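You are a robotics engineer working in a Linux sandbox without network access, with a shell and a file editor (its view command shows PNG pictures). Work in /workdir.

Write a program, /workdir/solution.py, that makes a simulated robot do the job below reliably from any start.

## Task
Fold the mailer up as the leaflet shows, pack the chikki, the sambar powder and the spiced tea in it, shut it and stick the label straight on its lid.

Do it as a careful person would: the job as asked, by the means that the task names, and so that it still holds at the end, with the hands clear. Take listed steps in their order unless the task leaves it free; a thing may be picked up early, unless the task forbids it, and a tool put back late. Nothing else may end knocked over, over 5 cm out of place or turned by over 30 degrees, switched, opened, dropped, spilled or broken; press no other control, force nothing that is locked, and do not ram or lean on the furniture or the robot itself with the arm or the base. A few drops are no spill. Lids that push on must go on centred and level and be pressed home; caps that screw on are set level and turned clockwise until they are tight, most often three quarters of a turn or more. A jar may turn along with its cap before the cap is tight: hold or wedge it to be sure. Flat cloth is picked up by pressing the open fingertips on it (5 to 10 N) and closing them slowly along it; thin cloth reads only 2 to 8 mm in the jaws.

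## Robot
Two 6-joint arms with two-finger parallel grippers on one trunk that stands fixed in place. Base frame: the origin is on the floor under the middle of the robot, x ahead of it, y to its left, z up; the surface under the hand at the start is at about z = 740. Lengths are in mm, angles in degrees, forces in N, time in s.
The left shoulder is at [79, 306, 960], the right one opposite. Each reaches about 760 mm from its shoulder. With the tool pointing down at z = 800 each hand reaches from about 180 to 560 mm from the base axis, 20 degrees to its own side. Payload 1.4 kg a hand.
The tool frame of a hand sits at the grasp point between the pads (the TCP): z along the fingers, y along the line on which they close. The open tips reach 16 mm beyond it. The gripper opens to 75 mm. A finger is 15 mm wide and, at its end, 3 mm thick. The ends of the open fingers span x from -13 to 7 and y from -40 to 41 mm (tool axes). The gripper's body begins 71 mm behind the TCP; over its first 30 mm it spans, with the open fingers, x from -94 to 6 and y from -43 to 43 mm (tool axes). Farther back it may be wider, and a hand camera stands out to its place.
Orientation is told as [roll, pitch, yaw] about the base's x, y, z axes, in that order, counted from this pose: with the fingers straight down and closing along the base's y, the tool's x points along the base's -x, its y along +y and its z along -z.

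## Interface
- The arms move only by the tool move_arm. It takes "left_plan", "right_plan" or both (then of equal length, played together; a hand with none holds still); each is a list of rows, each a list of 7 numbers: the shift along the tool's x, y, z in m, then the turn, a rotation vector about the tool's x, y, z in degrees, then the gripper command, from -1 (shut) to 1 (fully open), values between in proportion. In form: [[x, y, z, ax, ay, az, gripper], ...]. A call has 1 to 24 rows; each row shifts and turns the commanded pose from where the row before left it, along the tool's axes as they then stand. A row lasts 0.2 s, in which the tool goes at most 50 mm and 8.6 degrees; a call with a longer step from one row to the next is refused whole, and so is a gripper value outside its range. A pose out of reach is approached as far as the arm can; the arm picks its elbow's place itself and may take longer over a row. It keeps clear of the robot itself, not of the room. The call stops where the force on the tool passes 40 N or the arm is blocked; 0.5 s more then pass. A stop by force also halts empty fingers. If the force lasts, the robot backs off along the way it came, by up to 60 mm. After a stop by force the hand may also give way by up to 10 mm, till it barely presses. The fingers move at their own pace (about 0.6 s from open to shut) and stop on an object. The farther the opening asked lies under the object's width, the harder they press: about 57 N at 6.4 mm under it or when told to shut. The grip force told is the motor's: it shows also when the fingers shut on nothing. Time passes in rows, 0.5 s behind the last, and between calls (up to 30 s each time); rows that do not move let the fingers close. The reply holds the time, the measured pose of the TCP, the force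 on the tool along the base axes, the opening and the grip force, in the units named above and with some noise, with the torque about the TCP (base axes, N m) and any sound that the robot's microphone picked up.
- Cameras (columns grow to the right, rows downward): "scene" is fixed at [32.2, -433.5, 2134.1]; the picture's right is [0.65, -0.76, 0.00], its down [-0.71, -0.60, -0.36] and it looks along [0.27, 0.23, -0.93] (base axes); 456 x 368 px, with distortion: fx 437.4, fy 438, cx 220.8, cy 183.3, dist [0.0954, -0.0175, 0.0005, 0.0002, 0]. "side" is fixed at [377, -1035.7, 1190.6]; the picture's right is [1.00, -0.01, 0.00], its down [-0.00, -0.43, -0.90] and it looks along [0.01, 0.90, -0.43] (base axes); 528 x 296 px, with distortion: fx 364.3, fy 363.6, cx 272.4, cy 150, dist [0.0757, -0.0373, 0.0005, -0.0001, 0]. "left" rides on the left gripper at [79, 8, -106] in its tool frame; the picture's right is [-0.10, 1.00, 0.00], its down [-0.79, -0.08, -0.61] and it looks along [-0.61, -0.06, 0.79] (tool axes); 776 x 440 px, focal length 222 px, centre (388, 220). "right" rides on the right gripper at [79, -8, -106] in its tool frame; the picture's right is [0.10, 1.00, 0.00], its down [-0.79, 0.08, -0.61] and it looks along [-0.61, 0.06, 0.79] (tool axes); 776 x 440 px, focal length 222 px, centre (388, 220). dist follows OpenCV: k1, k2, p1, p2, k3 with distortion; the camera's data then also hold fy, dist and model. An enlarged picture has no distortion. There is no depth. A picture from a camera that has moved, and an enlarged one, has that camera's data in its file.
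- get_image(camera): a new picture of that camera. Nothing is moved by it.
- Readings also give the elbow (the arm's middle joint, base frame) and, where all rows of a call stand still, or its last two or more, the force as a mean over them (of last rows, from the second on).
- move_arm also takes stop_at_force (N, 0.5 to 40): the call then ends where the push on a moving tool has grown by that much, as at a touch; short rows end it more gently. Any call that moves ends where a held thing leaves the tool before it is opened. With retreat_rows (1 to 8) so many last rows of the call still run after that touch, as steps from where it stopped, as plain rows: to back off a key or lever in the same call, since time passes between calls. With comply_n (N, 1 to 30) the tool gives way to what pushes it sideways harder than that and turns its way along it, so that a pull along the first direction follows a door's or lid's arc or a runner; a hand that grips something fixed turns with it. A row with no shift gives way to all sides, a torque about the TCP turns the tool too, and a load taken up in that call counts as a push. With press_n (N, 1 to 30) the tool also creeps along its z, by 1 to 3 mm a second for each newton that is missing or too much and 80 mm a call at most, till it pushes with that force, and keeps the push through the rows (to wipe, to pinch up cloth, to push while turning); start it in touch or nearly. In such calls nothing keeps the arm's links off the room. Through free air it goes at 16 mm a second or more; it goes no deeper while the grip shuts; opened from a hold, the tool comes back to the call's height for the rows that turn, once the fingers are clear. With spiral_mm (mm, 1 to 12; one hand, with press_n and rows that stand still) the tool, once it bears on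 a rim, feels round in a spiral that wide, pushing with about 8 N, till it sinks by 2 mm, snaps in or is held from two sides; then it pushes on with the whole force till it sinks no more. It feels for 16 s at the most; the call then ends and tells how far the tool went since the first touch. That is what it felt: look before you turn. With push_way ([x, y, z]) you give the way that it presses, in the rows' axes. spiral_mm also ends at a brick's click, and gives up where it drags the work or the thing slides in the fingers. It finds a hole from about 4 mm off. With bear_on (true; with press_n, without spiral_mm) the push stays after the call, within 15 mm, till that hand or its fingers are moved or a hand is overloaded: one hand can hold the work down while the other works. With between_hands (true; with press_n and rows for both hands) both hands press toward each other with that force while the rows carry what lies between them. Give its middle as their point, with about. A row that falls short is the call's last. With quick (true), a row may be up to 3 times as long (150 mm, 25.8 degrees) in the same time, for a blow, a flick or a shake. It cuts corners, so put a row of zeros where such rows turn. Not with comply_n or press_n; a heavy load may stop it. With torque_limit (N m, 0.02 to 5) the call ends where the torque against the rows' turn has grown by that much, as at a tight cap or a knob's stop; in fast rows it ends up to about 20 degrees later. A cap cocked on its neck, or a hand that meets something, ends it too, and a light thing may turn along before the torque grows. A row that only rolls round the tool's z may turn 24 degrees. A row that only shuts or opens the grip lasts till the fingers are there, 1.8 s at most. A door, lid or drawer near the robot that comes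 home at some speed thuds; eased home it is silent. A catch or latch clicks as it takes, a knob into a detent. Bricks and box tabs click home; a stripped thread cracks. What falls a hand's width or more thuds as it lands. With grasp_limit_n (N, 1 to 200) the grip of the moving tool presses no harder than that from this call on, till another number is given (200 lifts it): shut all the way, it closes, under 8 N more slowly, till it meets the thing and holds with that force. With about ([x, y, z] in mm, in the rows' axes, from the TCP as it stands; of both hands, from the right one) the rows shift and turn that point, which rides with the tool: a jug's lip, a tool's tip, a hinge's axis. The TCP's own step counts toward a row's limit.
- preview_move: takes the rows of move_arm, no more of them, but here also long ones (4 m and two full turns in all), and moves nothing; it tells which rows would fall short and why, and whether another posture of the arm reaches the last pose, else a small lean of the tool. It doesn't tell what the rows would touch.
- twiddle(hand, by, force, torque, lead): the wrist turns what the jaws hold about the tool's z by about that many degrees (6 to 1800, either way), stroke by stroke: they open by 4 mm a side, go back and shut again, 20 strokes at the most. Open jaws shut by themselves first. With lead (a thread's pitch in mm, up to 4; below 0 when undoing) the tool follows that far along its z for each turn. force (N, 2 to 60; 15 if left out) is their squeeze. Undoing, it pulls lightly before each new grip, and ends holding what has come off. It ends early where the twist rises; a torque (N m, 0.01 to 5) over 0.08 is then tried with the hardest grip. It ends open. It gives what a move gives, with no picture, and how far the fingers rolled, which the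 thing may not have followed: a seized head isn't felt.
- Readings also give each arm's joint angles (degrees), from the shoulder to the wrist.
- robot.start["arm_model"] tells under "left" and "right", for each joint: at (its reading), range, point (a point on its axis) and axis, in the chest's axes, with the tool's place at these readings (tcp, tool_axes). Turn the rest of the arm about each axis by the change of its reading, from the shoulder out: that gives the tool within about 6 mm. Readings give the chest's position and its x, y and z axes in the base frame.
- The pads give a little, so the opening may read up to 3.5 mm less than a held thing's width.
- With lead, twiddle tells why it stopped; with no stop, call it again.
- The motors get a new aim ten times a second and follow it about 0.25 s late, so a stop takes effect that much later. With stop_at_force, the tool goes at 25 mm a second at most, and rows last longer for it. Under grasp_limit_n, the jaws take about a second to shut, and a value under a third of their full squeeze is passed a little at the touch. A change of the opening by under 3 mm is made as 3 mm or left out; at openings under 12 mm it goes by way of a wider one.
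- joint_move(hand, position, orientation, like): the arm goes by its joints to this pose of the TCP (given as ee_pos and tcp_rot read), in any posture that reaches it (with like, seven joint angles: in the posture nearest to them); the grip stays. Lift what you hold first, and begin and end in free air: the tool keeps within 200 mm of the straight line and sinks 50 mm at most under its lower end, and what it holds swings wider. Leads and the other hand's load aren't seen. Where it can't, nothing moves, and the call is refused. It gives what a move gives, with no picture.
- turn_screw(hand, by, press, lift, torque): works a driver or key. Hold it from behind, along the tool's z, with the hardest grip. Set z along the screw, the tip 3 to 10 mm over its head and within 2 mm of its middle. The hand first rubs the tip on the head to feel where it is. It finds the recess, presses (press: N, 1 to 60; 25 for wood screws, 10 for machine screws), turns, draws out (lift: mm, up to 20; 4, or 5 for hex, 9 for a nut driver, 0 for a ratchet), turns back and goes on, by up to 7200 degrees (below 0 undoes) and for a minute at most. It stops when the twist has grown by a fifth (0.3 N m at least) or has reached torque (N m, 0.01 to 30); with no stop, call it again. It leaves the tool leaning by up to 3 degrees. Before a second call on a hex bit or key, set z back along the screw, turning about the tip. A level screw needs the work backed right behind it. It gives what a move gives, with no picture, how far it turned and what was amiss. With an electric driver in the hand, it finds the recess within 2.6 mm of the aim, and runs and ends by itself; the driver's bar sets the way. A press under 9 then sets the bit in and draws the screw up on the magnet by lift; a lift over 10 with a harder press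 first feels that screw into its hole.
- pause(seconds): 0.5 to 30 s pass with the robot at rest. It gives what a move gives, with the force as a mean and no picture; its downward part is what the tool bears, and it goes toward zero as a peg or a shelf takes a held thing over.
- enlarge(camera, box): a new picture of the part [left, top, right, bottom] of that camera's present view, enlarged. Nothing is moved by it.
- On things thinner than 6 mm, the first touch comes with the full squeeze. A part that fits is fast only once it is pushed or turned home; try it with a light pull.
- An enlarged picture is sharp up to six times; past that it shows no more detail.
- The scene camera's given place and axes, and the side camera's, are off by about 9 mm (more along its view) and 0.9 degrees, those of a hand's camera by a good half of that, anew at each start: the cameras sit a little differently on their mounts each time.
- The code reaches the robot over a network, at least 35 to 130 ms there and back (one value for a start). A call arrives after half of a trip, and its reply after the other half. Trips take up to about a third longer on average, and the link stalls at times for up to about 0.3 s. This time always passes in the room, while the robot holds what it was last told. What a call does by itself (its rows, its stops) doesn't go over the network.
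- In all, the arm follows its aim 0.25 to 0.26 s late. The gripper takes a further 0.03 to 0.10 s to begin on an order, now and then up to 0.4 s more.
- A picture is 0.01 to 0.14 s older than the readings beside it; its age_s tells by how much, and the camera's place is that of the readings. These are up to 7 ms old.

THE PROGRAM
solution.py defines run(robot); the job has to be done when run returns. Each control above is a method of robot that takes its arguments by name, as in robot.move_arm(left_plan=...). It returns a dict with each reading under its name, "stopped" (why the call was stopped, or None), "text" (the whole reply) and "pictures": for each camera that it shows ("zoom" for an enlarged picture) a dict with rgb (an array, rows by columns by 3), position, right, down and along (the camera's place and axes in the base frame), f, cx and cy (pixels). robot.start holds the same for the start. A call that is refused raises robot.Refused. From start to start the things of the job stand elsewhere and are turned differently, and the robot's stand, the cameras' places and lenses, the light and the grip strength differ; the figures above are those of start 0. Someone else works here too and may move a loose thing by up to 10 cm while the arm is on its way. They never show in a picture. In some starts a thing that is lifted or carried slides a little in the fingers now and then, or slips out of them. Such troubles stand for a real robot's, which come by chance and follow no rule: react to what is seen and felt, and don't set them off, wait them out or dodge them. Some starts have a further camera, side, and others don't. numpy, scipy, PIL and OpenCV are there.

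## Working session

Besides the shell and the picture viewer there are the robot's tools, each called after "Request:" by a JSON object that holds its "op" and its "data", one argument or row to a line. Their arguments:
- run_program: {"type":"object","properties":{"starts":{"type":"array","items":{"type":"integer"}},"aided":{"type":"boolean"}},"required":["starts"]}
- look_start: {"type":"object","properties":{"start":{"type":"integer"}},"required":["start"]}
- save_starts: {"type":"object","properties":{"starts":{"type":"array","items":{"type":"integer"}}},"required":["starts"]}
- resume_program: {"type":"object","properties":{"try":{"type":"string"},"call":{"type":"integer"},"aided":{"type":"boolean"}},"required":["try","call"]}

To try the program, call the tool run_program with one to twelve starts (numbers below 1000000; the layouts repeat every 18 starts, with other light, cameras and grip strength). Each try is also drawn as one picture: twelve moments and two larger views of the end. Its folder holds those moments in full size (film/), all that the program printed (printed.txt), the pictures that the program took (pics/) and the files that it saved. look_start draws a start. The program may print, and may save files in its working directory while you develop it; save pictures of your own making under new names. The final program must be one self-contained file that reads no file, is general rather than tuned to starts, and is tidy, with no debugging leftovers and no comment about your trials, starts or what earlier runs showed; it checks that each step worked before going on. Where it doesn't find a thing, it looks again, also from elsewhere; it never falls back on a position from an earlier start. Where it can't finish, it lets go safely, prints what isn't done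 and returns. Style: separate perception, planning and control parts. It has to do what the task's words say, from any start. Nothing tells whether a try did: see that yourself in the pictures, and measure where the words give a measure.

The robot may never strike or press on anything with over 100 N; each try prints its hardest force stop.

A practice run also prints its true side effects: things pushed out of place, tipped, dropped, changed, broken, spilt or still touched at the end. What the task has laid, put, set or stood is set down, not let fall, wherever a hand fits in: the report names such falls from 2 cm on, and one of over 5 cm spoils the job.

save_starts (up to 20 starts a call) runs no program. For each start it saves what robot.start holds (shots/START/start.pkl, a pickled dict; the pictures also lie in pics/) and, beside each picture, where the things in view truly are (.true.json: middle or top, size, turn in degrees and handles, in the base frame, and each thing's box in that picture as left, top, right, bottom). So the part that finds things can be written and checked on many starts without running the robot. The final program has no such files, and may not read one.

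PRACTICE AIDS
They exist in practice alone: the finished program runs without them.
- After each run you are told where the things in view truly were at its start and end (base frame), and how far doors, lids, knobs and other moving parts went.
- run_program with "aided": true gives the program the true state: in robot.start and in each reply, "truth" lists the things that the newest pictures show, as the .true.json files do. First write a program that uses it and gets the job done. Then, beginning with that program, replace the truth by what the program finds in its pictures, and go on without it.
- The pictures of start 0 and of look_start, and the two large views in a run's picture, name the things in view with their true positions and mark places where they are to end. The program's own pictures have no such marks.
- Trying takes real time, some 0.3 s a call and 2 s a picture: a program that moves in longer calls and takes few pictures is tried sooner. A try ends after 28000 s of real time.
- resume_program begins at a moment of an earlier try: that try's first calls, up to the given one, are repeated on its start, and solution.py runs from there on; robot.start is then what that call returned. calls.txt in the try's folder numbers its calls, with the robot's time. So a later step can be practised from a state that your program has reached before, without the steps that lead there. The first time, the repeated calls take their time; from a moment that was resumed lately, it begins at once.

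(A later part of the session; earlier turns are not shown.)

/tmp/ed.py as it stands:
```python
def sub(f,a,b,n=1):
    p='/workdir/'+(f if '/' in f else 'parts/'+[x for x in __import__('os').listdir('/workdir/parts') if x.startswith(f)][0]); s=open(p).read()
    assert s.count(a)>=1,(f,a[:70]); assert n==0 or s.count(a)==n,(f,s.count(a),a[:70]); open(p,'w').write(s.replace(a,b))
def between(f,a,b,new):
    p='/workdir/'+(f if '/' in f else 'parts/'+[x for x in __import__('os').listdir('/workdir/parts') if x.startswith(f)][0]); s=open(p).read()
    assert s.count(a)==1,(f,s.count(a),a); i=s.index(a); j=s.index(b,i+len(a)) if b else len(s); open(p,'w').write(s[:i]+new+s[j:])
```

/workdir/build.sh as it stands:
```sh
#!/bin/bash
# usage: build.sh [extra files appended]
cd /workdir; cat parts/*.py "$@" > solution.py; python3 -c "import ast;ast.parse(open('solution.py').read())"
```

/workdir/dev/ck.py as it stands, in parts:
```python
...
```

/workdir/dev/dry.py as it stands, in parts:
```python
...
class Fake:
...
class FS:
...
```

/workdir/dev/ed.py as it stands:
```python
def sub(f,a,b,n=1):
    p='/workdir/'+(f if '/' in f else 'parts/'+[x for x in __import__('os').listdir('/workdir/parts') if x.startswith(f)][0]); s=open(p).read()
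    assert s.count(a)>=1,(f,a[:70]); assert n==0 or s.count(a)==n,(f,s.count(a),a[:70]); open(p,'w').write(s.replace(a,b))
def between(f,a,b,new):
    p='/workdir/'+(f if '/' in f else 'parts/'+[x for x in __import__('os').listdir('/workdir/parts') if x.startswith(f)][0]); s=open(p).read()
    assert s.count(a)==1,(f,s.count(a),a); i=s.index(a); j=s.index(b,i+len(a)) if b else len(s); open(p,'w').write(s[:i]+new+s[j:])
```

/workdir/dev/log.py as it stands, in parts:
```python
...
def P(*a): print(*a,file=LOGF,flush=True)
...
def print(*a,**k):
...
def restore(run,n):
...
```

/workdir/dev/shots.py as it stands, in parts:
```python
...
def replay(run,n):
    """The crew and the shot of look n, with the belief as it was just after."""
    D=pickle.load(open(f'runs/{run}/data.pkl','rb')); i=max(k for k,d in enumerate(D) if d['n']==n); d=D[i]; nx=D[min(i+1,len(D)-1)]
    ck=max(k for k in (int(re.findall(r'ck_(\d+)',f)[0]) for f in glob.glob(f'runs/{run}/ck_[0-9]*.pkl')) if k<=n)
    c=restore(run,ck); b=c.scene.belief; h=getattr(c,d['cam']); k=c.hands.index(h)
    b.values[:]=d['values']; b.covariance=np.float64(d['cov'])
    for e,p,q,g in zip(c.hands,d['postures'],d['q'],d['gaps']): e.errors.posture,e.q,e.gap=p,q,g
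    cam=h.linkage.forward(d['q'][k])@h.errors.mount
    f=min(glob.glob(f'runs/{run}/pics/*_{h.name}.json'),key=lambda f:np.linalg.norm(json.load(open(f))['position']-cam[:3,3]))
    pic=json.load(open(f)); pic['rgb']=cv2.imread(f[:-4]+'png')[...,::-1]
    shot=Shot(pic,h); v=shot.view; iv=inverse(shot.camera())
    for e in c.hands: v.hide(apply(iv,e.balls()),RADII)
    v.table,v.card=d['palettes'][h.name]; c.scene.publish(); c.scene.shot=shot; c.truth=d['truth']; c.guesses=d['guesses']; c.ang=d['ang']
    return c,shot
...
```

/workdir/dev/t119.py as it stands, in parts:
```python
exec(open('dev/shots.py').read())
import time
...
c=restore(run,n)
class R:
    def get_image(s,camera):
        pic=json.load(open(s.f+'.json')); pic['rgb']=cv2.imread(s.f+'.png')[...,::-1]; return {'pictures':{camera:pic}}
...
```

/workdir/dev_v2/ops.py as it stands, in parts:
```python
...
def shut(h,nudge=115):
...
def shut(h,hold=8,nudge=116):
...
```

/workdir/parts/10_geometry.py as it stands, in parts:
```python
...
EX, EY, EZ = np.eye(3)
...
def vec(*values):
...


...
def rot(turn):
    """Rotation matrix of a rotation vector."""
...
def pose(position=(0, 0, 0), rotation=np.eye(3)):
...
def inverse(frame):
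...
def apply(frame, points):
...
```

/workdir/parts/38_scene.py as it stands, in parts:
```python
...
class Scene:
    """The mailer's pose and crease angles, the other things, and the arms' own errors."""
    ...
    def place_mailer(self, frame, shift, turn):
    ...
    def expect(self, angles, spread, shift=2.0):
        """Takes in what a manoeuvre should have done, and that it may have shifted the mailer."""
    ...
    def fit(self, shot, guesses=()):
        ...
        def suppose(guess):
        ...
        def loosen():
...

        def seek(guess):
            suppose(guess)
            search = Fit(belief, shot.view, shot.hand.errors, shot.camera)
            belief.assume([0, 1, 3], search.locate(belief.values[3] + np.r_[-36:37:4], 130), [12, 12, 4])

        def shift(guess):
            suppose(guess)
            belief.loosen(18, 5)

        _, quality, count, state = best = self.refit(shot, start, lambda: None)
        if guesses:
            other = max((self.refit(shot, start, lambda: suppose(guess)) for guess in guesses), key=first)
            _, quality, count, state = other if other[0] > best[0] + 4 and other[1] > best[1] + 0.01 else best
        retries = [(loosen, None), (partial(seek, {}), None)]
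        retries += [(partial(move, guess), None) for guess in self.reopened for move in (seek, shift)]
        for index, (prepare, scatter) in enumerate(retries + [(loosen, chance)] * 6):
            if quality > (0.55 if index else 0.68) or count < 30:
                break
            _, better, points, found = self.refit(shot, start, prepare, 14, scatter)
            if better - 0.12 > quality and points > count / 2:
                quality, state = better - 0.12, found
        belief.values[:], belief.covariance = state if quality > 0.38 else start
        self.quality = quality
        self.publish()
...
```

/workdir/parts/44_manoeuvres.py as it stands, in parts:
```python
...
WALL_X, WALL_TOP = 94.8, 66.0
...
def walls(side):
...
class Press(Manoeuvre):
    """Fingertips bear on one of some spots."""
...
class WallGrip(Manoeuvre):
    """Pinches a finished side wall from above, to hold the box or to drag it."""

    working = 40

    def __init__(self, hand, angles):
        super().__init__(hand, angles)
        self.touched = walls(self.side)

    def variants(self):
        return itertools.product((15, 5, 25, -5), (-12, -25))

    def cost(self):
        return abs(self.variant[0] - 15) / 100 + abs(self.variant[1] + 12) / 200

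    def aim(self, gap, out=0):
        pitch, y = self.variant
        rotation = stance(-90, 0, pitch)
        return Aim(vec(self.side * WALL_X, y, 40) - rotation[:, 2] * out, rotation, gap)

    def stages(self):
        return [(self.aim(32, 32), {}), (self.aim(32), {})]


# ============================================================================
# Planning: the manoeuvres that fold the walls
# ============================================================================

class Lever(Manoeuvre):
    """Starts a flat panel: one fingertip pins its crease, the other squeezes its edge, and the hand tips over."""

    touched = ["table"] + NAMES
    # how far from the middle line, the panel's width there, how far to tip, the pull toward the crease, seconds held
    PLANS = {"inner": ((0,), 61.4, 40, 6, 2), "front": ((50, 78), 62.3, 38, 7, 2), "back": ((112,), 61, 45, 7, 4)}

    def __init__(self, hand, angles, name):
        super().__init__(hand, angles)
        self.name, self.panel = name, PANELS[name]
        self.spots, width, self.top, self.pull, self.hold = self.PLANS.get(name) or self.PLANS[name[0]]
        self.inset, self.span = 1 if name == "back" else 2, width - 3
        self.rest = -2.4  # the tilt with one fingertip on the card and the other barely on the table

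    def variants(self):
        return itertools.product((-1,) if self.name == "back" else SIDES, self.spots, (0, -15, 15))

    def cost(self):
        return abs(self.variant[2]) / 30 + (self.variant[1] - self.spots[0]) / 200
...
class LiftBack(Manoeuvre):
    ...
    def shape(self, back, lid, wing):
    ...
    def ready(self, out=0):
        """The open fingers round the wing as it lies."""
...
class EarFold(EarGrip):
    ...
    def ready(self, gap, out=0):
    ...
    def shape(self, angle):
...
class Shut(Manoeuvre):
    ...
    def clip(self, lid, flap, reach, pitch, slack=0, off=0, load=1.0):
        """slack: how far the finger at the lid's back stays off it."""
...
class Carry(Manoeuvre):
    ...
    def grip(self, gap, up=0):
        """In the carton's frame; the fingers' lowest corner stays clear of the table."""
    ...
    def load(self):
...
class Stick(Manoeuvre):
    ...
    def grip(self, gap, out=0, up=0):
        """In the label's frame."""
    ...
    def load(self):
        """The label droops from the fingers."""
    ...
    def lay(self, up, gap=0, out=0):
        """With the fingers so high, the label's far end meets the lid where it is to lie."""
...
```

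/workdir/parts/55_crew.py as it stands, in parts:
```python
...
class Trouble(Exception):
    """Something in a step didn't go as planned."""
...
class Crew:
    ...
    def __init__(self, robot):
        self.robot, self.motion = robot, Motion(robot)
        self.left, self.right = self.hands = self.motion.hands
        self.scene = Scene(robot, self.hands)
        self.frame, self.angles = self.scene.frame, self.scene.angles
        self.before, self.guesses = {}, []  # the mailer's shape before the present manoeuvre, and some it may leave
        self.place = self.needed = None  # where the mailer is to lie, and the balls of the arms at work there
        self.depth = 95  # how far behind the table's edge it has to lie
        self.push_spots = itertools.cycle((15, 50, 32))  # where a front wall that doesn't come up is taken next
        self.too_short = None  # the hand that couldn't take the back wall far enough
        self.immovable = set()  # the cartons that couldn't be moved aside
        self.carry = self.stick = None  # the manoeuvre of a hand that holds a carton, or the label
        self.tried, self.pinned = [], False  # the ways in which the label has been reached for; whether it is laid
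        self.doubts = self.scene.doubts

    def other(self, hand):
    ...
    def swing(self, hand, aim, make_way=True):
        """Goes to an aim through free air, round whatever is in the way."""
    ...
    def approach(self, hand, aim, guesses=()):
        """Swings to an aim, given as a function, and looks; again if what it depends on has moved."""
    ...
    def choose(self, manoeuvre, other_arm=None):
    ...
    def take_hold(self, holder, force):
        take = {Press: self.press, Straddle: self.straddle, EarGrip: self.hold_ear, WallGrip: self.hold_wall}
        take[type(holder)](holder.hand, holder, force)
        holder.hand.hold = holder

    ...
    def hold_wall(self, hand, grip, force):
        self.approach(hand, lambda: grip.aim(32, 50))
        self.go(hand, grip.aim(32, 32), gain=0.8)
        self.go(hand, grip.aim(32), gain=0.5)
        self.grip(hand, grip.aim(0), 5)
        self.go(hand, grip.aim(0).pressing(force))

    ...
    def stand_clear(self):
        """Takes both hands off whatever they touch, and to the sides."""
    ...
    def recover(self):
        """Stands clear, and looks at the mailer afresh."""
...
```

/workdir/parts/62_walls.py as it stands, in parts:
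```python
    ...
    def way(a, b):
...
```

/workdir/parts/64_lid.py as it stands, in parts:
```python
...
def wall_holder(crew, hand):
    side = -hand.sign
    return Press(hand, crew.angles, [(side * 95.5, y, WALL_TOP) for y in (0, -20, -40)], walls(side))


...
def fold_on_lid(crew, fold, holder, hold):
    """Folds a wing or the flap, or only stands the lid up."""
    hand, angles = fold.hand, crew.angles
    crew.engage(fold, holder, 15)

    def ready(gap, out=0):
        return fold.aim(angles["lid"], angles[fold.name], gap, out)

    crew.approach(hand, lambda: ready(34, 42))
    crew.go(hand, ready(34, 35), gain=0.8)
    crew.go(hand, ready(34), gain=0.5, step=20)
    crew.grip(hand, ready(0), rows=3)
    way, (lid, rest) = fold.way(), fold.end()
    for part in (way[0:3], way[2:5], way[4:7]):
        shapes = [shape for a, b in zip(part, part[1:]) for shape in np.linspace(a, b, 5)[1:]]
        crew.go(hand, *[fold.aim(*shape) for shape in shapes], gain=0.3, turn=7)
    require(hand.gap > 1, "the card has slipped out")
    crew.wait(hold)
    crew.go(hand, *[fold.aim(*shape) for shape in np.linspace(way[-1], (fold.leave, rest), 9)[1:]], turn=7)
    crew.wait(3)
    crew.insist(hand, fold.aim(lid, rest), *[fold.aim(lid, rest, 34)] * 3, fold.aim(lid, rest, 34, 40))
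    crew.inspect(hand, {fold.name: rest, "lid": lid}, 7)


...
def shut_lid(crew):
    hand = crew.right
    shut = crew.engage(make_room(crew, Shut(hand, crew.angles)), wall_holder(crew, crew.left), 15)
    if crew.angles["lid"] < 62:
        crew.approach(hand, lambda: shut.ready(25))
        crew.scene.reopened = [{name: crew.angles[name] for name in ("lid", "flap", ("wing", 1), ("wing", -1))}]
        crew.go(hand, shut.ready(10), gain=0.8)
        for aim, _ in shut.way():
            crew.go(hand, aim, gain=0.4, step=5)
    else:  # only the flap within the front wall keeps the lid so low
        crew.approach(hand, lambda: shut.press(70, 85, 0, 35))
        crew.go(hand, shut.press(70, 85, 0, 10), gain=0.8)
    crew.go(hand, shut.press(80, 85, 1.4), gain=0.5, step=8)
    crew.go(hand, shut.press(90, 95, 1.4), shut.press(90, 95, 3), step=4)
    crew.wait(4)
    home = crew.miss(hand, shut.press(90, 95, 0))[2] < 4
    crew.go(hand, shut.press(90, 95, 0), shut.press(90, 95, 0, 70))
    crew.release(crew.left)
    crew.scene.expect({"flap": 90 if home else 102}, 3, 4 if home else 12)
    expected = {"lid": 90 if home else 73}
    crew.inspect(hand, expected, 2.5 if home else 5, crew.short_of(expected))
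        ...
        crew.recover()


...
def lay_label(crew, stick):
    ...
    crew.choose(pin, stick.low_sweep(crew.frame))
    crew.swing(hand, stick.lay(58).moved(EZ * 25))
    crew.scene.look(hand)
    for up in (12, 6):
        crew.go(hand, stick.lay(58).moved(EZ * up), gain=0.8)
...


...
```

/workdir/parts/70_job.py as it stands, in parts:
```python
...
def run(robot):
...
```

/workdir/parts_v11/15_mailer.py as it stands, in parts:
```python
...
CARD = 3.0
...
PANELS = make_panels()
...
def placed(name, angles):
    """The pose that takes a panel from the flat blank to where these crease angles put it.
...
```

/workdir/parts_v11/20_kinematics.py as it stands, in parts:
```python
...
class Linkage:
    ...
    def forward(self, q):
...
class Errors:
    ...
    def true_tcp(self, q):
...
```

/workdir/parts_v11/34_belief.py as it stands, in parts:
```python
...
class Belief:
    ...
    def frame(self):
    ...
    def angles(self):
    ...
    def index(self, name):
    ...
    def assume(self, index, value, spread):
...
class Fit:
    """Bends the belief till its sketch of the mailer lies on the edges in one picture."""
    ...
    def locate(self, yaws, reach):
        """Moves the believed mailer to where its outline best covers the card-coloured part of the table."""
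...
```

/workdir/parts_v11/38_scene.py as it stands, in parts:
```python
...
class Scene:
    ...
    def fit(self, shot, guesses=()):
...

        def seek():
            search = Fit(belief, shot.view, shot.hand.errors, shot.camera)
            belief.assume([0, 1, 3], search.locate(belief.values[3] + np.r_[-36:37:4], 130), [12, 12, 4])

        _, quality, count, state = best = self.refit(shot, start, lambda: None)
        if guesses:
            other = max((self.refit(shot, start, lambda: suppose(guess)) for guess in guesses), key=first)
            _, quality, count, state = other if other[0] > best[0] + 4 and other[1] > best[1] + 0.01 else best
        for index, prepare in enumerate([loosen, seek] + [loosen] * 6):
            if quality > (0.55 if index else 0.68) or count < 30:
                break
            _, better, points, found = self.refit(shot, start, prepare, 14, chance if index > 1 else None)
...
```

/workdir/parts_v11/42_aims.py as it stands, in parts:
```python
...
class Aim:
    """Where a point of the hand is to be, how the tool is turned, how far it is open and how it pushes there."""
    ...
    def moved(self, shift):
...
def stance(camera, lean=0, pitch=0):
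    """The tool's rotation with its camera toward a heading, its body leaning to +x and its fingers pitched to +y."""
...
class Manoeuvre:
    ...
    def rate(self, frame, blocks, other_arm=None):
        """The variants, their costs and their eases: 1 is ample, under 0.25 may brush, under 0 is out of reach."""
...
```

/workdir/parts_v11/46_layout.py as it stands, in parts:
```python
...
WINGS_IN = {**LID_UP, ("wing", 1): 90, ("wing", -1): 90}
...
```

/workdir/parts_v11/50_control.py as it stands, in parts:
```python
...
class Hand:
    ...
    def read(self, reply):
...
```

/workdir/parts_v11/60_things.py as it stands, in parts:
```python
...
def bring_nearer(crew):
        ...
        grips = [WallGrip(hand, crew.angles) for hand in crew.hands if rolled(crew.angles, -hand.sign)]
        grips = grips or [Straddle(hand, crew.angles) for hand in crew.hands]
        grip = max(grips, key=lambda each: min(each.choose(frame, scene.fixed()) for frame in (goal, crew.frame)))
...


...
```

```bash
cd /workdir; python3 - <<'E'
exec(open('dev/ed.py').read())
between('38','''        def seek(guess):''','''        _, quality, count, state = best''','''        def seek():
            search = Fit(belief, shot.view, shot.hand.errors, shot.camera)
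            belief.assume([0, 1, 3], search.locate(belief.values[3] + np.r_[-36:37:4], 130), [12, 12, 4])

        def slide(guess, far):
            """A lid that doesn't give way pushes the box forward."""
            suppose(guess)
            belief.values[:2] -= belief.frame[:2, 1] * far
            belief.loosen(20, 8)

''')
between('38','''        retries = [(loosen, None)''','''        for index, (prepare''','''        retries = [(loosen, None), (seek, None)]
        retries += [(partial(slide, guess, far), None) for guess in self.reopened for far in (0, 40, 80)]
''')
sub('55','''        self.immovable = set()''','''        self.inset = 0.0  # how much farther in a fingertip has to bear on a side wall
        self.immovable = set()''')
sub('64','''    return Press(hand, crew.angles, [(side * 95.5, y, WALL_TOP) for y in (0, -20, -40)], walls(side))
''','''    return Press(hand, crew.angles, [(side * (95.5 - crew.inset), y, WALL_TOP) for y in (0, -20, -40)], walls(side))


def check_holder(crew, holder):
    """A fingertip that has slipped off a wall's top is set farther from that edge next time."""
    miss = crew.miss(holder.hand, holder.aim())
    if holder.touched == walls(holder.side) and not -10 < miss[2] < 10:
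        crew.inset = np.clip(crew.inset + np.clip(holder.side * miss[0], -2, 2), -2, 4)
        raise Trouble("the holding finger isn't on the wall")
''')
sub('64','''    crew.approach(hand, lambda: ready(34, 42))
''','''    crew.approach(hand, lambda: ready(34, 42))
    check_holder(crew, crew.other(hand).hold)
''')
sub('64','''        for aim, _ in shut.way():
            crew.go''','''        for aim, shape in shut.way():
            if shape["lid"] < 45:
                check_holder(crew, crew.left.hold)
            crew.go''')
E
grep -n "^WALL_X\|^WALL_TOP\|WALL_X," parts/15*; grep -n "^def walls" -A3 parts/*.py; grep -n "^def stance" -A8 parts/*.py
python3 dev/t119.py | tail -16 &
python3 - <<'E'
s=open('dev/t119.py').read(); exec(s[:s.index('class R:')])
class W(WallGrip):
    def variants(self): return itertools.product((5,15,25,35,45,55),(0,-12,-25,-35),(0,10,20))
    def aim(self,gap,out=0):
        pitch,y,lean=self.variant; rotation=rot(EY*self.side*lean)@stance(-90,0,pitch)
        return Aim(vec(self.side*WALL_X,y,40)-rotation[:,2]*out,rotation,gap)
for lid,flap in((-2,72),):
  A={**WINGS_IN,'lid':lid,'flap':flap}
  for P_ in((353,13,-78),(275,0,-88),(400,40,-90)):
    F=pose((*P_[:2],740),rot(EZ*P_[2]))
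    for h in c.hands:
        v,co,e=W(h,A).rate(F,[]); print(P_,h.name,[[(v[i][:2],round(e[i],2)) for i in sorted([i for i in range(len(v)) if v[i][2]==l],key=lambda i:-e[i])[:3]] for l in(0,10,20)])
E
wait
```

```text
parts/44_manoeuvres.py:18:def walls(side):
parts/44_manoeuvres.py-19-    return ["front"] + strip(side) + ears(side)
parts/44_manoeuvres.py-20-
parts/44_manoeuvres.py-21-
parts/42_aims.py:46:def stance(camera, lean=0, pitch=0):
parts/42_aims.py-47-    """The tool's rotation with its camera toward a heading, its body leaning to +x and its fingers pitched to +y."""
parts/42_aims.py-48-    return rot(EX * pitch) @ rot(EY * lean) @ rot(EZ * (camera - 180)) @ FINGERS_DOWN
parts/42_aims.py-49-
parts/42_aims.py-50-
parts/42_aims.py-51-def make_stances(tilts):
parts/42_aims.py-52-    """Rotations of the tool, spread evenly over these tilts from straight down."""
parts/42_aims.py-53-    return [rot(vec(cosd(way), sind(way), 0) * tilt) @ rot(EZ * roll) @ FINGERS_DOWN for tilt in tilts
parts/42_aims.py-54-            for way in np.linspace(0, 360, 1 + int(27 * sind(tilt)), endpoint=False) for roll in range(0, 360, 20)]
(353, 13, -78) left [[((25, -12), np.float64(-0.33)), ((15, -25), np.float64(-0.33)), ((15, -35), np.float64(-0.33))], [((5, -25), np.float64(-0.44)), ((5, -35), np.float64(-0.44)), ((25, -12), np.float64(-0.44))], [((15, -35), np.float64(-0.08)), ((25, 0), np.float64(-0.17)), ((15, -25), np.float64(-0.18))]]
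(353, 13, -78) right [[((45, 0), np.float64(0.18)), ((55, 0), np.float64(-0.08)), ((25, -35), np.float64(-0.15))], [((55, 0), np.float64(-0.04)), ((35, -25), np.float64(-0.07)), ((45, -12), np.float64(-0.21))], [((45, 0), np.float64(0.19)), ((35, -12), np.float64(0.18)), ((25, -35), np.float64(0.13))]]
(275, 0, -88) left [[((15, -25), np.float64(-0.33)), ((15, -35), np.float64(-0.33)), ((15, -12), np.float64(-0.64))], [((5, -25), np.float64(-0.44)), ((5, -35), np.float64(-0.44)), ((5, 0), np.float64(-0.48))], [((15, -35), np.float64(-0.08)), ((15, -25), np.float64(-0.18)), ((15, -12), np.float64(-0.21))]]
(275, 0, -88) right [[((15, -35), np.float64(-0.33)), ((15, -25), np.float64(-0.33)), ((15, -12), np.float64(-0.64))], [((5, -35), np.float64(-0.44)), ((5, -25), np.float64(-0.44)), ((5, 0), np.float64(-0.48))], [((15, -35), np.float64(-0.08)), ((15, -25), np.float64(-0.18)), ((15, -12), np.float64(-0.21))]]
(400, 40, -90) left [[((45, -12), np.float64(0.68)), ((55, 0), np.float64(0.47)), ((35, -25), np.float64(0.34))], [((55, 0), np.float64(0.46)), ((35, -35), np.float64(0.35)), ((55, -12), np.float64(0.31))], [((45, -12), np.float64(0.55)), ((55, 0), np.float64(0.45)), ((55, -12), np.float64(0.43))]]
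(400, 40, -90) right [[((45, -12), np.float64(0.68)), ((55, 0), np.float64(0.47)), ((35, -25), np.float64(0.35))], [((55, 0), np.float64(0.46)), ((35, -35), np.float64(0.35)), ((55, -12), np.float64(0.31))], [((45, -12), np.float64(0.55)), ((55, 0), np.float64(0.45)), ((55, -12), np.float64(0.43))]]
reopened False
664_right False 1.7s q0.30 (353 13 741 y-78) {'lid': 90, 'flap': 90, 'wing1': 87, 'wing-1': 90, 'base': 0}
666_right False 0.9s q0.08 (353 13 741 y-78) {'lid': 90, 'flap': 90, 'wing1': 87, 'wing-1': 90, 'base': 0}
670_right False 0.8s q0.08 (353 13 741 y-78) {'lid': 90, 'flap': 90, 'wing1': 87, 'wing-1': 90, 'base': 0}
673_right False 0.9s q0.08 (353 13 741 y-78) {'lid': 90, 'flap': 90, 'wing1': 87, 'wing-1': 90, 'base': 0}
676_right False 0.9s q0.02 (353 13 741 y-78) {'lid': 90, 'flap': 90, 'wing1': 87, 'wing-1': 90, 'base': 0}
679_left False 0.6s q0.25 (353 13 741 y-78) {'lid': 90, 'flap': 90, 'wing1': 87, 'wing-1': 90, 'base': 0}
680_right False 0.8s q0.08 (353 13 741 y-78) {'lid': 90, 'flap': 90, 'wing1': 87, 'wing-1': 90, 'base': 0}
reopened True
664_right False 2.0s q0.30 (353 13 741 y-78) {'lid': 90, 'flap': 90, 'wing1': 87, 'wing-1': 90, 'base': 0}
666_right True 0.7s q0.68 (273 -19 742 y-89) {'lid': 4, 'flap': 77, 'wing1': 80, 'wing-1': 89, 'base': 0}
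670_right True 0.3s q0.73 (270 2 742 y-88) {'lid': -1, 'flap': 81, 'wing1': 87, 'wing-1': 92, 'base': 0}
673_right True 0.4s q0.64 (275 26 742 y-88) {'lid': -2, 'flap': 82, 'wing1': 87, 'wing-1': 92, 'base': 0}
676_right True 0.3s q0.61 (283 49 743 y-87) {'lid': -2, 'flap': 83, 'wing1': 82, 'wing-1': 93, 'base': 0}
679_left True 0.3s q0.63 (280 63 743 y-88) {'lid': 1, 'flap': 82, 'wing1': 83, 'wing-1': 91, 'base': 0}
680_right True 0.2s q0.68 (281 65 743 y-88) {'lid': 1, 'flap': 82, 'wing1': 84, 'wing-1': 91, 'base': 0}
```

```bash
cd /workdir; python3 - <<'E'
exec(open('dev/ed.py').read())
sub('44','''    """Pinches a finished side wall from above, to hold the box or to drag it."""

    working = 40
''','''    """Pinches a finished side wall from above, to hold the box or to drag it."""

    working, THINNEST = 40, 5
''')
sub('44','''        return [(self.aim(32, 32), {}), (self.aim(32), {})]

''','''        return [(self.aim(32, 32), {}), (self.aim(32), {})]


class FrontGrip(WallGrip):
    """Pinches the front wall instead, where the folded flap overhangs the side walls."""

    THINNEST = 1

    def __init__(self, hand, angles):
        super().__init__(hand, angles)
        self.touched = ["front"]

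    def variants(self):
        return itertools.product((0, 8), (0, 15, 30), (62, 45))

    def cost(self):
        return self.variant[0] / 40 + self.variant[1] / 100

    def aim(self, gap, out=0):
        (pitch, lean, x), panel = self.variant, PANELS["front"]
        rotation = stance(90 - 90 * self.side, lean * self.side, pitch)
        spot = apply(placed("front", self.angles), panel.crease + EX * self.side * x + panel.out * 50 + EZ * CARD / 2)
        return Aim(spot - rotation[:, 2] * out, rotation, gap)

''')
sub('55','''        take = {Press: self.press, Straddle: self.straddle, EarGrip: self.hold_ear, WallGrip: self.hold_wall}
''','''        take = {Press: self.press, Straddle: self.straddle, EarGrip: self.hold_ear, WallGrip: self.hold_wall,
                FrontGrip: self.hold_wall}
''')
sub('55','self.grip(hand, grip.aim(0), 5)','self.grip(hand, grip.aim(0), grip.THINNEST)')
sub('60','''        grips = grips or [Straddle''','''        grips += [FrontGrip(hand, crew.angles) for hand in crew.hands if crew.angles["flap"] > 30]
        grips = grips or [Straddle''')
E
sed -n 1,60p parts/15*; sed -n 20,60p dev/dry.py; python3 - <<'E'
s=open('dev/t119.py').read(); exec(s[:s.index('class R:')])
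for lid,flap in((-2,72),(-15,50),(15,85)):
  A={**WINGS_IN,'lid':lid,'flap':flap}
  for P_ in((353,13,-78),(275,0,-88),(400,40,-90),(330,80,-60)):
    F=pose((*P_[:2],740),rot(EZ*P_[2])); o=[]
    for h in c.hands:
        m=FrontGrip(h,A); e=m.choose(F,[]); o+=[h.name,round(float(e),2),m.variant,m.aim(0).place]
    print(lid,P_,*o)
E
for f in runs/09[567]*/log.txt; do awk '/lay_label/{f=1} /smooth_label/{f=0} f&&/ look /{s=s" "$4 $5} END{printf "%s", s}' $f; done
```

```text
# ============================================================================
# The mailer: x along its length, y toward the lid, z up from the table
# ============================================================================

CARD = 3.0
SIDES = (1, -1)


class Panel:
    """A panel of the flat blank: its parent, a point of its crease, the way out from there, and its outline."""

    def __init__(self, parent, crease, out, outline):
        self.parent, self.crease, self.out = parent, vec(*crease, CARD / 2), vec(*out, 0)
        self.axis, self.outline = cross(self.out, EZ), np.array(outline, float)

    def bend(self, angle):
        return turned(self.crease, self.axis * angle)


def mirrored(half, axis):
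    """An outline from one half of it."""
    flip = vec(-1, 1) if axis == 0 else vec(1, -1)
    return list(half) + [point * flip for point in np.array(half, float)[::-1]]


def make_panels():
    notch = [(11 * cosd(a), -121.3 + 11 * sind(a)) for a in (0, 36, 72)]
    corner = [(60.3 + 22 * cosd(a), 271.8 + 22 * sind(a)) for a in (0, 30, 60, 90)]
    ear = np.array([(94.8, 62), (146, 62), (150, 66), (150, 103.5), (125, 117.7), (94.8, 120)])
    wing = np.array([(87, 124), (103.5, 129.7), (114, 137), (125, 149.5), (135, 163), (140.8, 173.5), (140.8, 211.5),
                     (87, 230.5)])
    panels = {
        "base": Panel(None, (0, 59), (0, -1), mirrored([(98.2, -59), (98.2, 59)], 0)),
        "front": Panel("base", (0, -59), (0, -1), mirrored([(94.8, -59), (94.8, -121.3)] + notch, 0)),
        "back": Panel("base", (0, 59), (0, 1), mirrored([(94.8, 59), (94.8, 121.7)], 0)),
        "lid": Panel("back", (0, 121.7), (0, 1), mirrored([(87, 121.7), (87, 236.6)], 0)),
        "flap": Panel("lid", (0, 236.6), (0, 1), mirrored([(82.3, 236.6)] + corner, 0)),
    }
    for s in SIDES:
        def strip(parent, half):
            return Panel(parent, (s * half[0][0], 0), (s, 0), mirrored([(s * x, y) for x, y in half], 1))

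        panels["front ear", s] = Panel("front", (s * 94.8, -91), (s, 0), ear * (s, -1))
        panels["back ear", s] = Panel("back", (s * 94.8, 91), (s, 0), ear * (s, 1))
        panels["wing", s] = Panel("lid", (s * 87, 177), (s, 0), wing * (s, 1))
        panels["outer", s] = strip("base", [(98.2, 60.3), (161.2, 60.3)])
        panels["top", s] = strip(("outer", s), [(161.2, 56.4), (168.1, 56.4)])
        panels["inner", s] = strip(("top", s), [(168.1, 56.2), (229.5, 52.5), (229.5, 42), (232, 42), (232, 20),
                                                (229.5, 20)])
    return panels


PANELS = make_panels()
NAMES = list(PANELS)
SLOTS = [np.array([(89.3, 19), (94.5, 19), (94.5, 43), (89.3, 43)]) * (s, t) for s in SIDES for t in SIDES]


def placed(name, angles):
    """The pose that takes a panel from the flat blank to where these crease angles put it.

                s.T[h]=s.T[h]@nudge(np.r_[np.array(row[:3])*1000,row[3:6]]); s.g[h]=(row[6]+1)*37.5
        s.t+=0.2*len(left_plan or right_plan)+0.6; return s.reply()
    def pause(s,seconds): s.t+=seconds; return s.reply()
    def joint_move(s,**k): return s.reply()
class FS:
    def colours(s): return None
_req=require
def require(c,t):
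    if t and ('shut on nothing' in t or 'slipped' in t or 'between the' in t): return
    _req(c,t)
Scene.snap=lambda s,h:FS()
def look(s,h,g=()): s.shot=FS(); s.belief.covariance*=0; return True
Scene.look=look; Scene.learn_fingertips=lambda *a:None; Scene.sharpen_carton=lambda s,n:True; Scene.label_left=lambda s,F:False; Scene.find_label=lambda s,F,*a:(F,0 if not a and CREW[0].tried[-1].hand.aim.gap<1 else 1)
def seek(s,*a): s.belief.values[2]=740; s.place_mailer(w['M'],1,1); return True
Scene.seek_mailer=seek
def things(s,*a):
    G=Ground.__new__(Ground); vars(G).update(w['G']); s.ground,s.feeder,s.leaflet=G,w['F'],Block(**w['leaf']); s.cartons.update({n:Block(**c) for n,c in w['C'].items()}); return []
Scene.find_things=things
def fc(s,sg,n,near=None,tumbled=False):
    if within_box(PUT[0]): s.packed.add(n); return True
    F=s.frame@PUT[0]; s.cartons[n]=Block(pose((*F[:2,3],740),rot(EZ*heading(F[:,0]))),CARTONS[n]); return True
Scene.find_carton=fc; PUT=[None]
_sd=set_down
def set_down(c): PUT[0]=c.carry.target; _sd(c)
def expect_lid(s,back,slope,o): s.expect({'back':back,'lid':slope-back,**o},1)
Scene.expect_lid=expect_lid
exec(compile(open('/workdir/dev/log.py').read(),'log.py','exec'))
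Scene.fit=lambda *a:True
run(Fake())
-2 (353, 13, -78) left 1.3 (8, 0, 62) [-62.  -57.5  51.5] right 1.3 (8, 0, 45) [ 45.  -57.5  51.5]
-2 (275, 0, -88) left 0.41 (0, 0, 45) [-45.  -57.5  51.5] right 0.47 (0, 0, 62) [ 62.  -57.5  51.5]
-2 (400, 40, -90) left 1.3 (8, 0, 62) [-62.  -57.5  51.5] right 1.3 (8, 0, 62) [ 62.  -57.5  51.5]
-2 (330, 80, -60) left 1.28 (0, 0, 45) [-45.  -57.5  51.5] right 1.3 (8, 15, 62) [ 62.  -57.5  51.5]
-15 (353, 13, -78) left 1.3 (0, 0, 45) [-45.  -57.5  51.5] right 1.3 (0, 0, 45) [ 45.  -57.5  51.5]
-15 (275, 0, -88) left 0.41 (0, 0, 45) [-45.  -57.5  51.5] right 0.47 (0, 0, 62) [ 62.  -57.5  51.5]
-15 (400, 40, -90) left 1.3 (0, 0, 45) [-45.  -57.5  51.5] right 1.3 (0, 0, 45) [ 45.  -57.5  51.5]
-15 (330, 80, -60) left 1.3 (0, 0, 45) [-45.  -57.5  51.5] right 1.17 (0, 0, 45) [ 45.  -57.5  51.5]
15 (353, 13, -78) left 0.19 (8, 0, 62) [-62.  -57.5  51.5] right 0.19 (8, 0, 62) [ 62.  -57.5  51.5]
15 (275, 0, -88) left -0.05 (8, 0, 45) [-45.  -57.5  51.5] right 0.01 (8, 0, 62) [ 62.  -57.5  51.5]
15 (400, 40, -90) left 0.19 (8, 0, 45) [-45.  -57.5  51.5] right 0.19 (8, 0, 45) [ 45.  -57.5  51.5]
15 (330, 80, -60) left 0.19 (8, 0, 62) [-62.  -57.5  51.5] right 0.19 (8, 0, 62) [ 62.  -57.5  51.5]
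 Trueq0.80/175 Trueq0.75/219 Trueq0.72/214 Trueq0.76/189 Trueq0.74/181 Trueq0.84/142 Trueq0.79/96 Trueq0.85/80 Trueq0.76/128 Trueq0.78/127 Trueq0.57/40 Trueq0.79/124 Trueq0.79/130 Trueq0.72/194 Trueq0.78/184 Trueq0.75/220 Trueq0.66/194 Trueq0.75/191
```

```bash
cd /workdir; python3 - <<'E'
exec(open('dev/ed.py').read())
sub('44',' + panel.out * 50 + EZ * CARD / 2)',' + panel.out * 50)')
sub('64','''    crew.swing(hand, stick.lay(58).moved(EZ * 25))
    crew.scene.look(hand)
''','''    crew.swing(hand, stick.lay(58).moved(EZ * 25))
    crew.look(hand)
''')
s=open('dev/dry.py').read()
s=s.replace("run(Fake())",'''_ch=check_holder; CH=[0]
def check_holder(c,h):
    CH[0]+=1; P('   check_holder',c.miss(h.hand,h.aim()),h.touched==walls(h.side),c.inset)
    try: _ch(c,h)
    except Trouble:
        if len(sys.argv)>2 and CH[0] in(1,9): raise
        c.inset=0
def look(s,h,g=()): s.shot=FS(); s.belief.covariance*=0; s.quality=0.8; return True
Scene.look=look
if len(sys.argv)>2:
    ONCE=set(); _sl=shut_lid; _fb=fold_back; _ff=fold_front
    def shut_lid(c):
        _sl(c)
        if 's' not in ONCE: ONCE.add('s'); c.stand_clear(); c.scene.expect({'lid':-2,'flap':75,('wing',1):75},1); c.scene.place_mailer(pose((275,0,740),rot(EZ*-88)),1,1); c.recover()
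    def fold_back(c):
        _fb(c)
        if 'b' not in ONCE: ONCE.add('b'); c.too_short=c.left; c.scene.expect({'back':52},1)
    def fold_front(c):
        _ff(c)
        if 'f' not in ONCE: ONCE.add('f'); c.scene.expect({'front':16},1)
    MAXCLOCK=2500
run(Fake())''')
open('dev/dry.py','w').write(s)
E
(python3 -W ignore dev/dry.py 11 x > viz/d1.txt 2>&1 &) ; timeout 170 python3 -W ignore dev/dry.py 5 x > viz/d2.txt 2>&1; sleep 8; cat viz/d1.txt viz/d2.txt; for n in 11 5; do echo; grep -E '!!!|CRASH|END|^==|place|Grip|LiftBack|PushOver|check_holder|Error|line' viz/dry$n/log.txt | cut -c1-130 | awk '/fold_front|fold_back/{f=1} /fold_ear/{f=0} /fold_on_lid/{f=1} f||/!!!|CRASH|END/' | awk '!/check_holder/||!seen[$0]++' | head -70; done
```

```text
== #68 t161 cpu11 fold_front
   choose PushOver R 1.16 (30,10) 
== #89 t198 cpu11 fold_front
   choose PushOver R 1.30 (30,10) 
== #111 t233 cpu12 start_panel back
== #129 t277 cpu12 fold_back
   choose LiftBack L 0.76 (0,20,38) 
== #155 t329 cpu13 fold_back
   place (335 110 -90)
== #155 t329 cpu14 drag Straddle 
   choose LiftBack R 0.91 (20,32) 
   place (350 20 -90)
== #185 t392 cpu19 pick_up chikki 
== #192 t407 cpu21 set_down
== #197 t416 cpu21 pick_up spiced tea 
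== #202 t423 cpu22 set_down
== #207 t432 cpu22 drag Straddle 
== #443 t907 cpu53 fold_on_lid LidRaise Press 
   check_holder [  9.  -23.8 -29. ] True 0.0
!!! #447 raising the lid: the holding finger isn't on the wall
== #450 t926 cpu56 fold_on_lid LidRaise Press 
   check_holder [ 10.9 -24.1 -29.8] True 2.0
== #464 t952 cpu59 fold_on_lid LidFold Press 
   check_holder [-55.8 -68.4 -59.1] False 0
== #480 t987 cpu62 roll_wing R
== #497 t1019 cpu69 fold_on_lid LidFold Press 
   check_holder [ 73.  -62.7 -73.6] False 0
== #515 t1061 cpu72 roll_wing L
== #532 t1096 cpu78 fold_on_lid LidFold Press 
   check_holder [-34.3 -35.4 -34.2] True 0
== #547 t1130 cpu82 shut_lid
   check_holder [-27.1   2.5 -45.4] True 0
!!! #556 shutting the lid: the holding finger isn't on the wall
== #560 t1160 cpu85 shut_lid
   check_holder [-25.9   5.  -38.5] True 2.0
   check_holder [-25.9   5.  -38.5] True 0
== #583 t1204 cpu89 roll_wing R
== #599 t1238 cpu95 shut_lid
   place (365 5 -90)
== #599 t1238 cpu95 drag FrontGrip 
   choose FrontGrip R 0.43 (0,15,62) 1.2robot 0.4robot
   check_holder [-27.7   0.3 -47.8] True 0
== #631 t1303 cpu101 stick_label
== #631 t1303 cpu101 take_label
== #636 t1314 cpu102 lay_label Stick
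== #651 t1343 cpu103 smooth_label L
END #662 t1372 cpu104 E(365 5 -90) front=88/0 back=88/0 lid=90/0 flap=90/0 fe+=90/0 be+=90/0 w+=91/0 o+=90/0 t+=85/0 i+=95/0 fe-=9

== #77 t175 cpu10 fold_front
   choose PushOver R 1.30 (30,10) 
== #98 t211 cpu11 fold_front
   choose PushOver R 1.30 (30,10) 
== #120 t247 cpu12 start_panel back
== #138 t290 cpu12 fold_back
   choose LiftBack L 1.07 (0,20,38) 
== #164 t341 cpu13 fold_back
   place (350 170 -86)
== #164 t341 cpu14 drag Straddle 
   choose LiftBack R 1.30 (10,24) 
   place (375 5 -90)
== #194 t401 cpu20 pick_up chikki 
== #201 t416 cpu22 set_down
== #206 t425 cpu22 pick_up spiced tea 
== #211 t431 cpu23 set_down
== #216 t440 cpu23 drag Straddle 
== #444 t904 cpu51 fold_on_lid LidRaise Press 
   check_holder [  8.1 -25.6 -30.4] True 0.0
!!! #448 raising the lid: the holding finger isn't on the wall
== #451 t924 cpu54 fold_on_lid LidRaise Press 
   check_holder [ 10.1 -26.1 -31.2] True 2.0
== #465 t950 cpu58 fold_on_lid LidFold Press 
   check_holder [-56.6 -70.  -63.6] False 0
== #481 t984 cpu60 roll_wing R
== #498 t1017 cpu67 fold_on_lid LidFold Press 
   check_holder [ 67.4 -65.3 -72.8] False 0
== #515 t1058 cpu69 roll_wing L
== #532 t1093 cpu75 fold_on_lid LidFold Press 
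   check_holder [-36.8 -51.  -36. ] True 0
== #548 t1129 cpu77 shut_lid
   check_holder [-27.8  -0.2 -49.1] True 0
!!! #557 shutting the lid: the holding finger isn't on the wall
== #561 t1160 cpu81 shut_lid
   check_holder [-26.8   2.7 -42.1] True 2.0
   check_holder [-26.8   2.7 -42.1] True 0
== #584 t1205 cpu84 roll_wing R
== #600 t1239 cpu91 shut_lid
   place (365 5 -90)
== #600 t1239 cpu92 drag FrontGrip 
   choose FrontGrip R 0.43 (0,15,62) 1.2robot 0.4robot
   check_holder [-27.7   0.3 -47.8] True 0
== #632 t1304 cpu98 stick_label
== #632 t1304 cpu98 take_label
== #637 t1314 cpu98 lay_label Stick
== #652 t1345 cpu100 smooth_label L
END #663 t1373 cpu101 E(365 5 -90) front=88/0 back=88/0 lid=90/0 flap=90/0 fe+=90/0 be+=90/0 w+=91/0 o+=90/0 t+=85/0 i+=95/0 fe-=9
```

```bash
cd /workdir; python3 - <<'E'
exec(open('dev/ed.py').read())
sub('64','not -10 < miss[2] < 10','abs(miss[2]) > 13')
E
python3 -W ignore - <<'E'
exec(open('dev/shots.py').read())
for d in sorted(glob.glob('runs/09[67]_start*')):
    run=d.split('/')[1]
    try: D=pickle.load(open(d+'/data.pkl','rb'))
    except Exception: continue
    L=open(d+'/log.txt').read().split('\n'); heads=[(int(l.split()[1][1:]),l.split()[4:]) for l in L if l.startswith('== #')]
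    cks=sorted(int(re.findall(r'ck_(\d+)',f)[0]) for f in glob.glob(d+'/ck_[0-9]*.pkl'))
    if not cks: continue
    c=restore(run,cks[-1]); b=c.scene.belief; o=[]
    for e in D:
        step=[h for n,h in heads if n<e['n']]
        if not step or step[-1][0] not in('fold_on_lid','shut_lid'): continue
        k=1-['left','right'].index(e['cam']); h=c.hands[k]; b.values[:]=e['values']; h.errors.posture=e['postures'][k]
        tip=apply(inverse(b.frame)@h.errors.true_tcp(e['q'][k]),(0,0,16))
        if abs(abs(tip[0])-95)<20 and abs(tip[1])<70 and tip[2]<95: o.append('%s%s(%.0f %.0f %.0f)'%(step[-1][0][:4],h.name[0].upper(),tip[0],tip[1],tip[2]-WALL_TOP))
    if o: print(run,*o)
print(WALL_X,WALL_TOP)
E
```

```text
096_start54 foldR(96 -41 -1) foldR(96 -40 -1) foldL(-91 -25 -0) foldL(-91 -26 -0) shutL(-95 -45 -1)
096_start55 foldR(100 -1 -1) foldR(100 -0 -1) foldL(-92 -44 -1) foldL(-92 -44 -1) shutL(-97 -40 -2)
096_start57 foldR(96 -41 -2) foldR(96 -41 -2) foldL(-92 -41 -0) foldL(-92 -41 -0) shutL(-94 -24 1)
096_start59 foldR(98 -40 1) foldR(98 -40 1) foldL(-92 -42 0) foldL(-91 -42 0) shutL(-94 -25 -0)
096_start60 foldL(-99 -2 -1) foldL(-99 -1 -1) foldL(-92 -45 -1) foldL(-92 -45 -1) shutL(-95 -42 -2)
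096_start61 foldR(99 -1 -1) foldR(99 -0 -1) foldL(-91 -41 1) foldL(-91 -41 1) shutL(-93 -23 1) shutL(-94 -41 -0)
096_start62 foldR(96 2 -0) foldR(96 2 -1) foldL(-92 -44 -1) foldL(-91 -44 -1) shutL(-97 -42 -1)
096_start63 foldR(96 -42 -1) foldR(97 -42 -1) foldL(-93 -1 1) foldL(-93 -1 1) shutL(-92 -1 1) shutL(-95 -40 1)
096_start66 foldR(97 -21 -1) foldR(97 -20 -1) foldL(-90 -21 1) foldL(-90 -21 1) shutL(-93 -42 0)
096_start69 foldR(94 -40 1) foldR(94 -39 1)
096_start70 foldR(97 -0 -1) foldR(97 -0 -1) foldL(-93 -5 -3) foldL(-93 -5 -2) shutL(-93 -26 0)
94.8 66.0
```

```bash
cd /workdir; ./build.sh; awk 'length>120{print FILENAME": "FNR}' solution.py; python3 -c "import solution"; python3 -m pyflakes solution.py 2>/dev/null; diff solution_v11.py solution.py | grep '^[<>]' | cut -c1-125; grep -nE "open\(|pickle|truth|start [0-9]" solution.py; cp -r parts parts_v12; cp solution.py solution_v12.py
```

```text
> from functools import partial
>         self.reopened = []  # while the lid is being shut, the shape that it may spring back to
>         self.quality = 0.0  # of the last fit
>         def slide(guess, far):
>             """A lid that doesn't give way pushes the box forward."""
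>             suppose(guess)
>             belief.values[:2] -= belief.frame[:2, 1] * far
>             belief.loosen(20, 8)
> 
<         for index, prepare in enumerate([loosen, seek] + [loosen] * 6):
>         retries = [(loosen, None), (seek, None)]
>         retries += [(partial(slide, guess, far), None) for guess in self.reopened for far in (0, 40, 80)]
>         for index, (prepare, scatter) in enumerate(retries + [(loosen, chance)] * 6):
<             _, better, points, found = self.refit(shot, start, prepare, 14, chance if index > 1 else None)
>             _, better, points, found = self.refit(shot, start, prepare, 14, scatter)
>         self.quality = quality
<         found = self.fit(shot, [*guesses, *self.doubts.values(), *both])
>         found = self.fit(shot, [*guesses, *self.doubts.values(), *both, *self.reopened])
<     working = 40
>     working, THINNEST = 40, 5
> class FrontGrip(WallGrip):
>     """Pinches the front wall instead, where the folded flap overhangs the side walls."""
> 
>     THINNEST = 1
> 
>     def __init__(self, hand, angles):
>         super().__init__(hand, angles)
>         self.touched = ["front"]
> 
>     def variants(self):
>         return itertools.product((0, 8), (0, 15, 30), (62, 45))
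> 
>     def cost(self):
>         return self.variant[0] / 40 + self.variant[1] / 100
> 
>     def aim(self, gap, out=0):
>         (pitch, lean, x), panel = self.variant, PANELS["front"]
>         rotation = stance(90 - 90 * self.side, lean * self.side, pitch)
>         spot = apply(placed("front", self.angles), panel.crease + EX * self.side * x + panel.out * 50)
>         return Aim(spot - rotation[:, 2] * out, rotation, gap)
> 
> 
<     def __init__(self, hand, angles):
>     def __init__(self, hand, angles, along=15):
>         """along: where on the edge the finger works."""
<         self.top = self.TOP + shortfall(angles["front"], self.TOP)
>         self.along, self.top = along, self.TOP + shortfall(angles["front"], self.TOP)
<         edge = apply(bent, panel.crease + EX * 15 + panel.out * self.WIDTH - EZ * CARD / 2)
>         edge = apply(bent, panel.crease + EX * self.along + panel.out * self.WIDTH - EZ * CARD / 2)
>         self.push_spots = itertools.cycle((15, 50, 32))  # where a front wall that doesn't come up is taken next
>         self.too_short = None  # the hand that couldn't take the back wall far enough
>         self.inset = 0.0  # how much farther in a fingertip has to bear on a side wall
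<         take = {Press: self.press, Straddle: self.straddle, EarGrip: self.hold_ear, WallGrip: self.hold_wall}
>         take = {Press: self.press, Straddle: self.straddle, EarGrip: self.hold_ear, WallGrip: self.hold_wall,
>                 FrontGrip: self.hold_wall}
<         self.grip(hand, grip.aim(0), 5)
>         self.grip(hand, grip.aim(0), grip.THINNEST)
>         grips += [FrontGrip(hand, crew.angles) for hand in crew.hands if crew.angles["flap"] > 30]
<     push = crew.engage(make_room(crew, PushOver(hand, angles)), holder)
>     along = next(crew.push_spots) if angles["front"] < 40 else 15
>     push = crew.engage(make_room(crew, PushOver(hand, angles, along)), holder)
>     require(crew.miss(hand, at_edge(out=12, up=10))[2] < 12, "the hand doesn't come down")
<     lift = make_room(crew, *[LiftBack(hand, angles) for hand in crew.hands])
<     hand, bias = lift.hand, 0.0
>     lift = make_room(crew, *[LiftBack(hand, angles) for hand in crew.hands if hand is not crew.too_short])
>     hand, bias, crew.too_short = lift.hand, 0.0, None
<         lead(now, now, slant)
>         short = lead(now, now, slant)
>     crew.too_short, rest = hand if short > 20 else None, min(spring_back(now[0] - short), lift.END[0] - 4)
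<     crew.inspect(hand, {"back": lift.END[0] - 4, "lid": lift.END[1]})
>     crew.inspect(hand, {"back": rest, "lid": lift.END[1]})
<     return Press(hand, crew.angles, [(side * 95.5, y, WALL_TOP) for y in (0, -20, -40)], walls(side))
>     return Press(hand, crew.angles, [(side * (95.5 - crew.inset), y, WALL_TOP) for y in (0, -20, -40)], walls(side))
> 
> 
> def check_holder(crew, holder):
>     """A fingertip that has slipped off a wall's top is set farther from that edge next time."""
>     miss = crew.miss(holder.hand, holder.aim())
>     if holder.touched == walls(holder.side) and abs(miss[2]) > 13:
>         crew.inset = np.clip(crew.inset + np.clip(holder.side * miss[0], -2, 2), -2, 4)
>         raise Trouble("the holding finger isn't on the wall")
>     check_holder(crew, crew.other(hand).hold)
>         crew.scene.reopened = [{name: crew.angles[name] for name in ("lid", "flap", ("wing", 1), ("wing", -1))}]
<         for aim, _ in shut.way():
>         for aim, shape in shut.way():
>             if shape["lid"] < 45:
>                 check_holder(crew, crew.left.hold)
>     if crew.scene.quality < 0.55 or crew.angles["lid"] < 62:
>         crew.recover()
<     crew.scene.look(hand)
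>     crew.look(hand)
>     fold(crew, "folding the back wall on", "back", 55, 40, fold_back)
<     fold(crew, "raising the lid", "lid", -10, -20, raise_lid)
<     for hand in (crew.right, crew.left):
<         fold(crew, "folding a wing", ("wing", -hand.sign), 45, 25, fold_wing, hand)
<         fold(crew, "folding a wing on", ("wing", -hand.sign), 85, 80, roll_wing, hand)
<     fold(crew, "folding the flap", "flap", 52, 42, fold_flap)
<     fold(crew, "shutting the lid", "lid", 83, 80, shut_lid)
>     def close():
>         if crew.angles["lid"] < 30:
>             fold(crew, "raising the lid", "lid", -10, -20, raise_lid)
>             for hand in (crew.right, crew.left):
>                 fold(crew, "folding a wing", ("wing", -hand.sign), 45, 25, fold_wing, hand)
>                 fold(crew, "folding a wing on", ("wing", -hand.sign), 85, 80, roll_wing, hand)
>             fold(crew, "folding the flap", "flap", 52, 42, fold_flap)
>         shut_lid(crew)
> 
>     crew.ensure("shutting the lid", lambda: crew.angles["lid"] > 83, close, 4, lambda: crew.angles["lid"] > 80)
>     crew.scene.reopened = []
```

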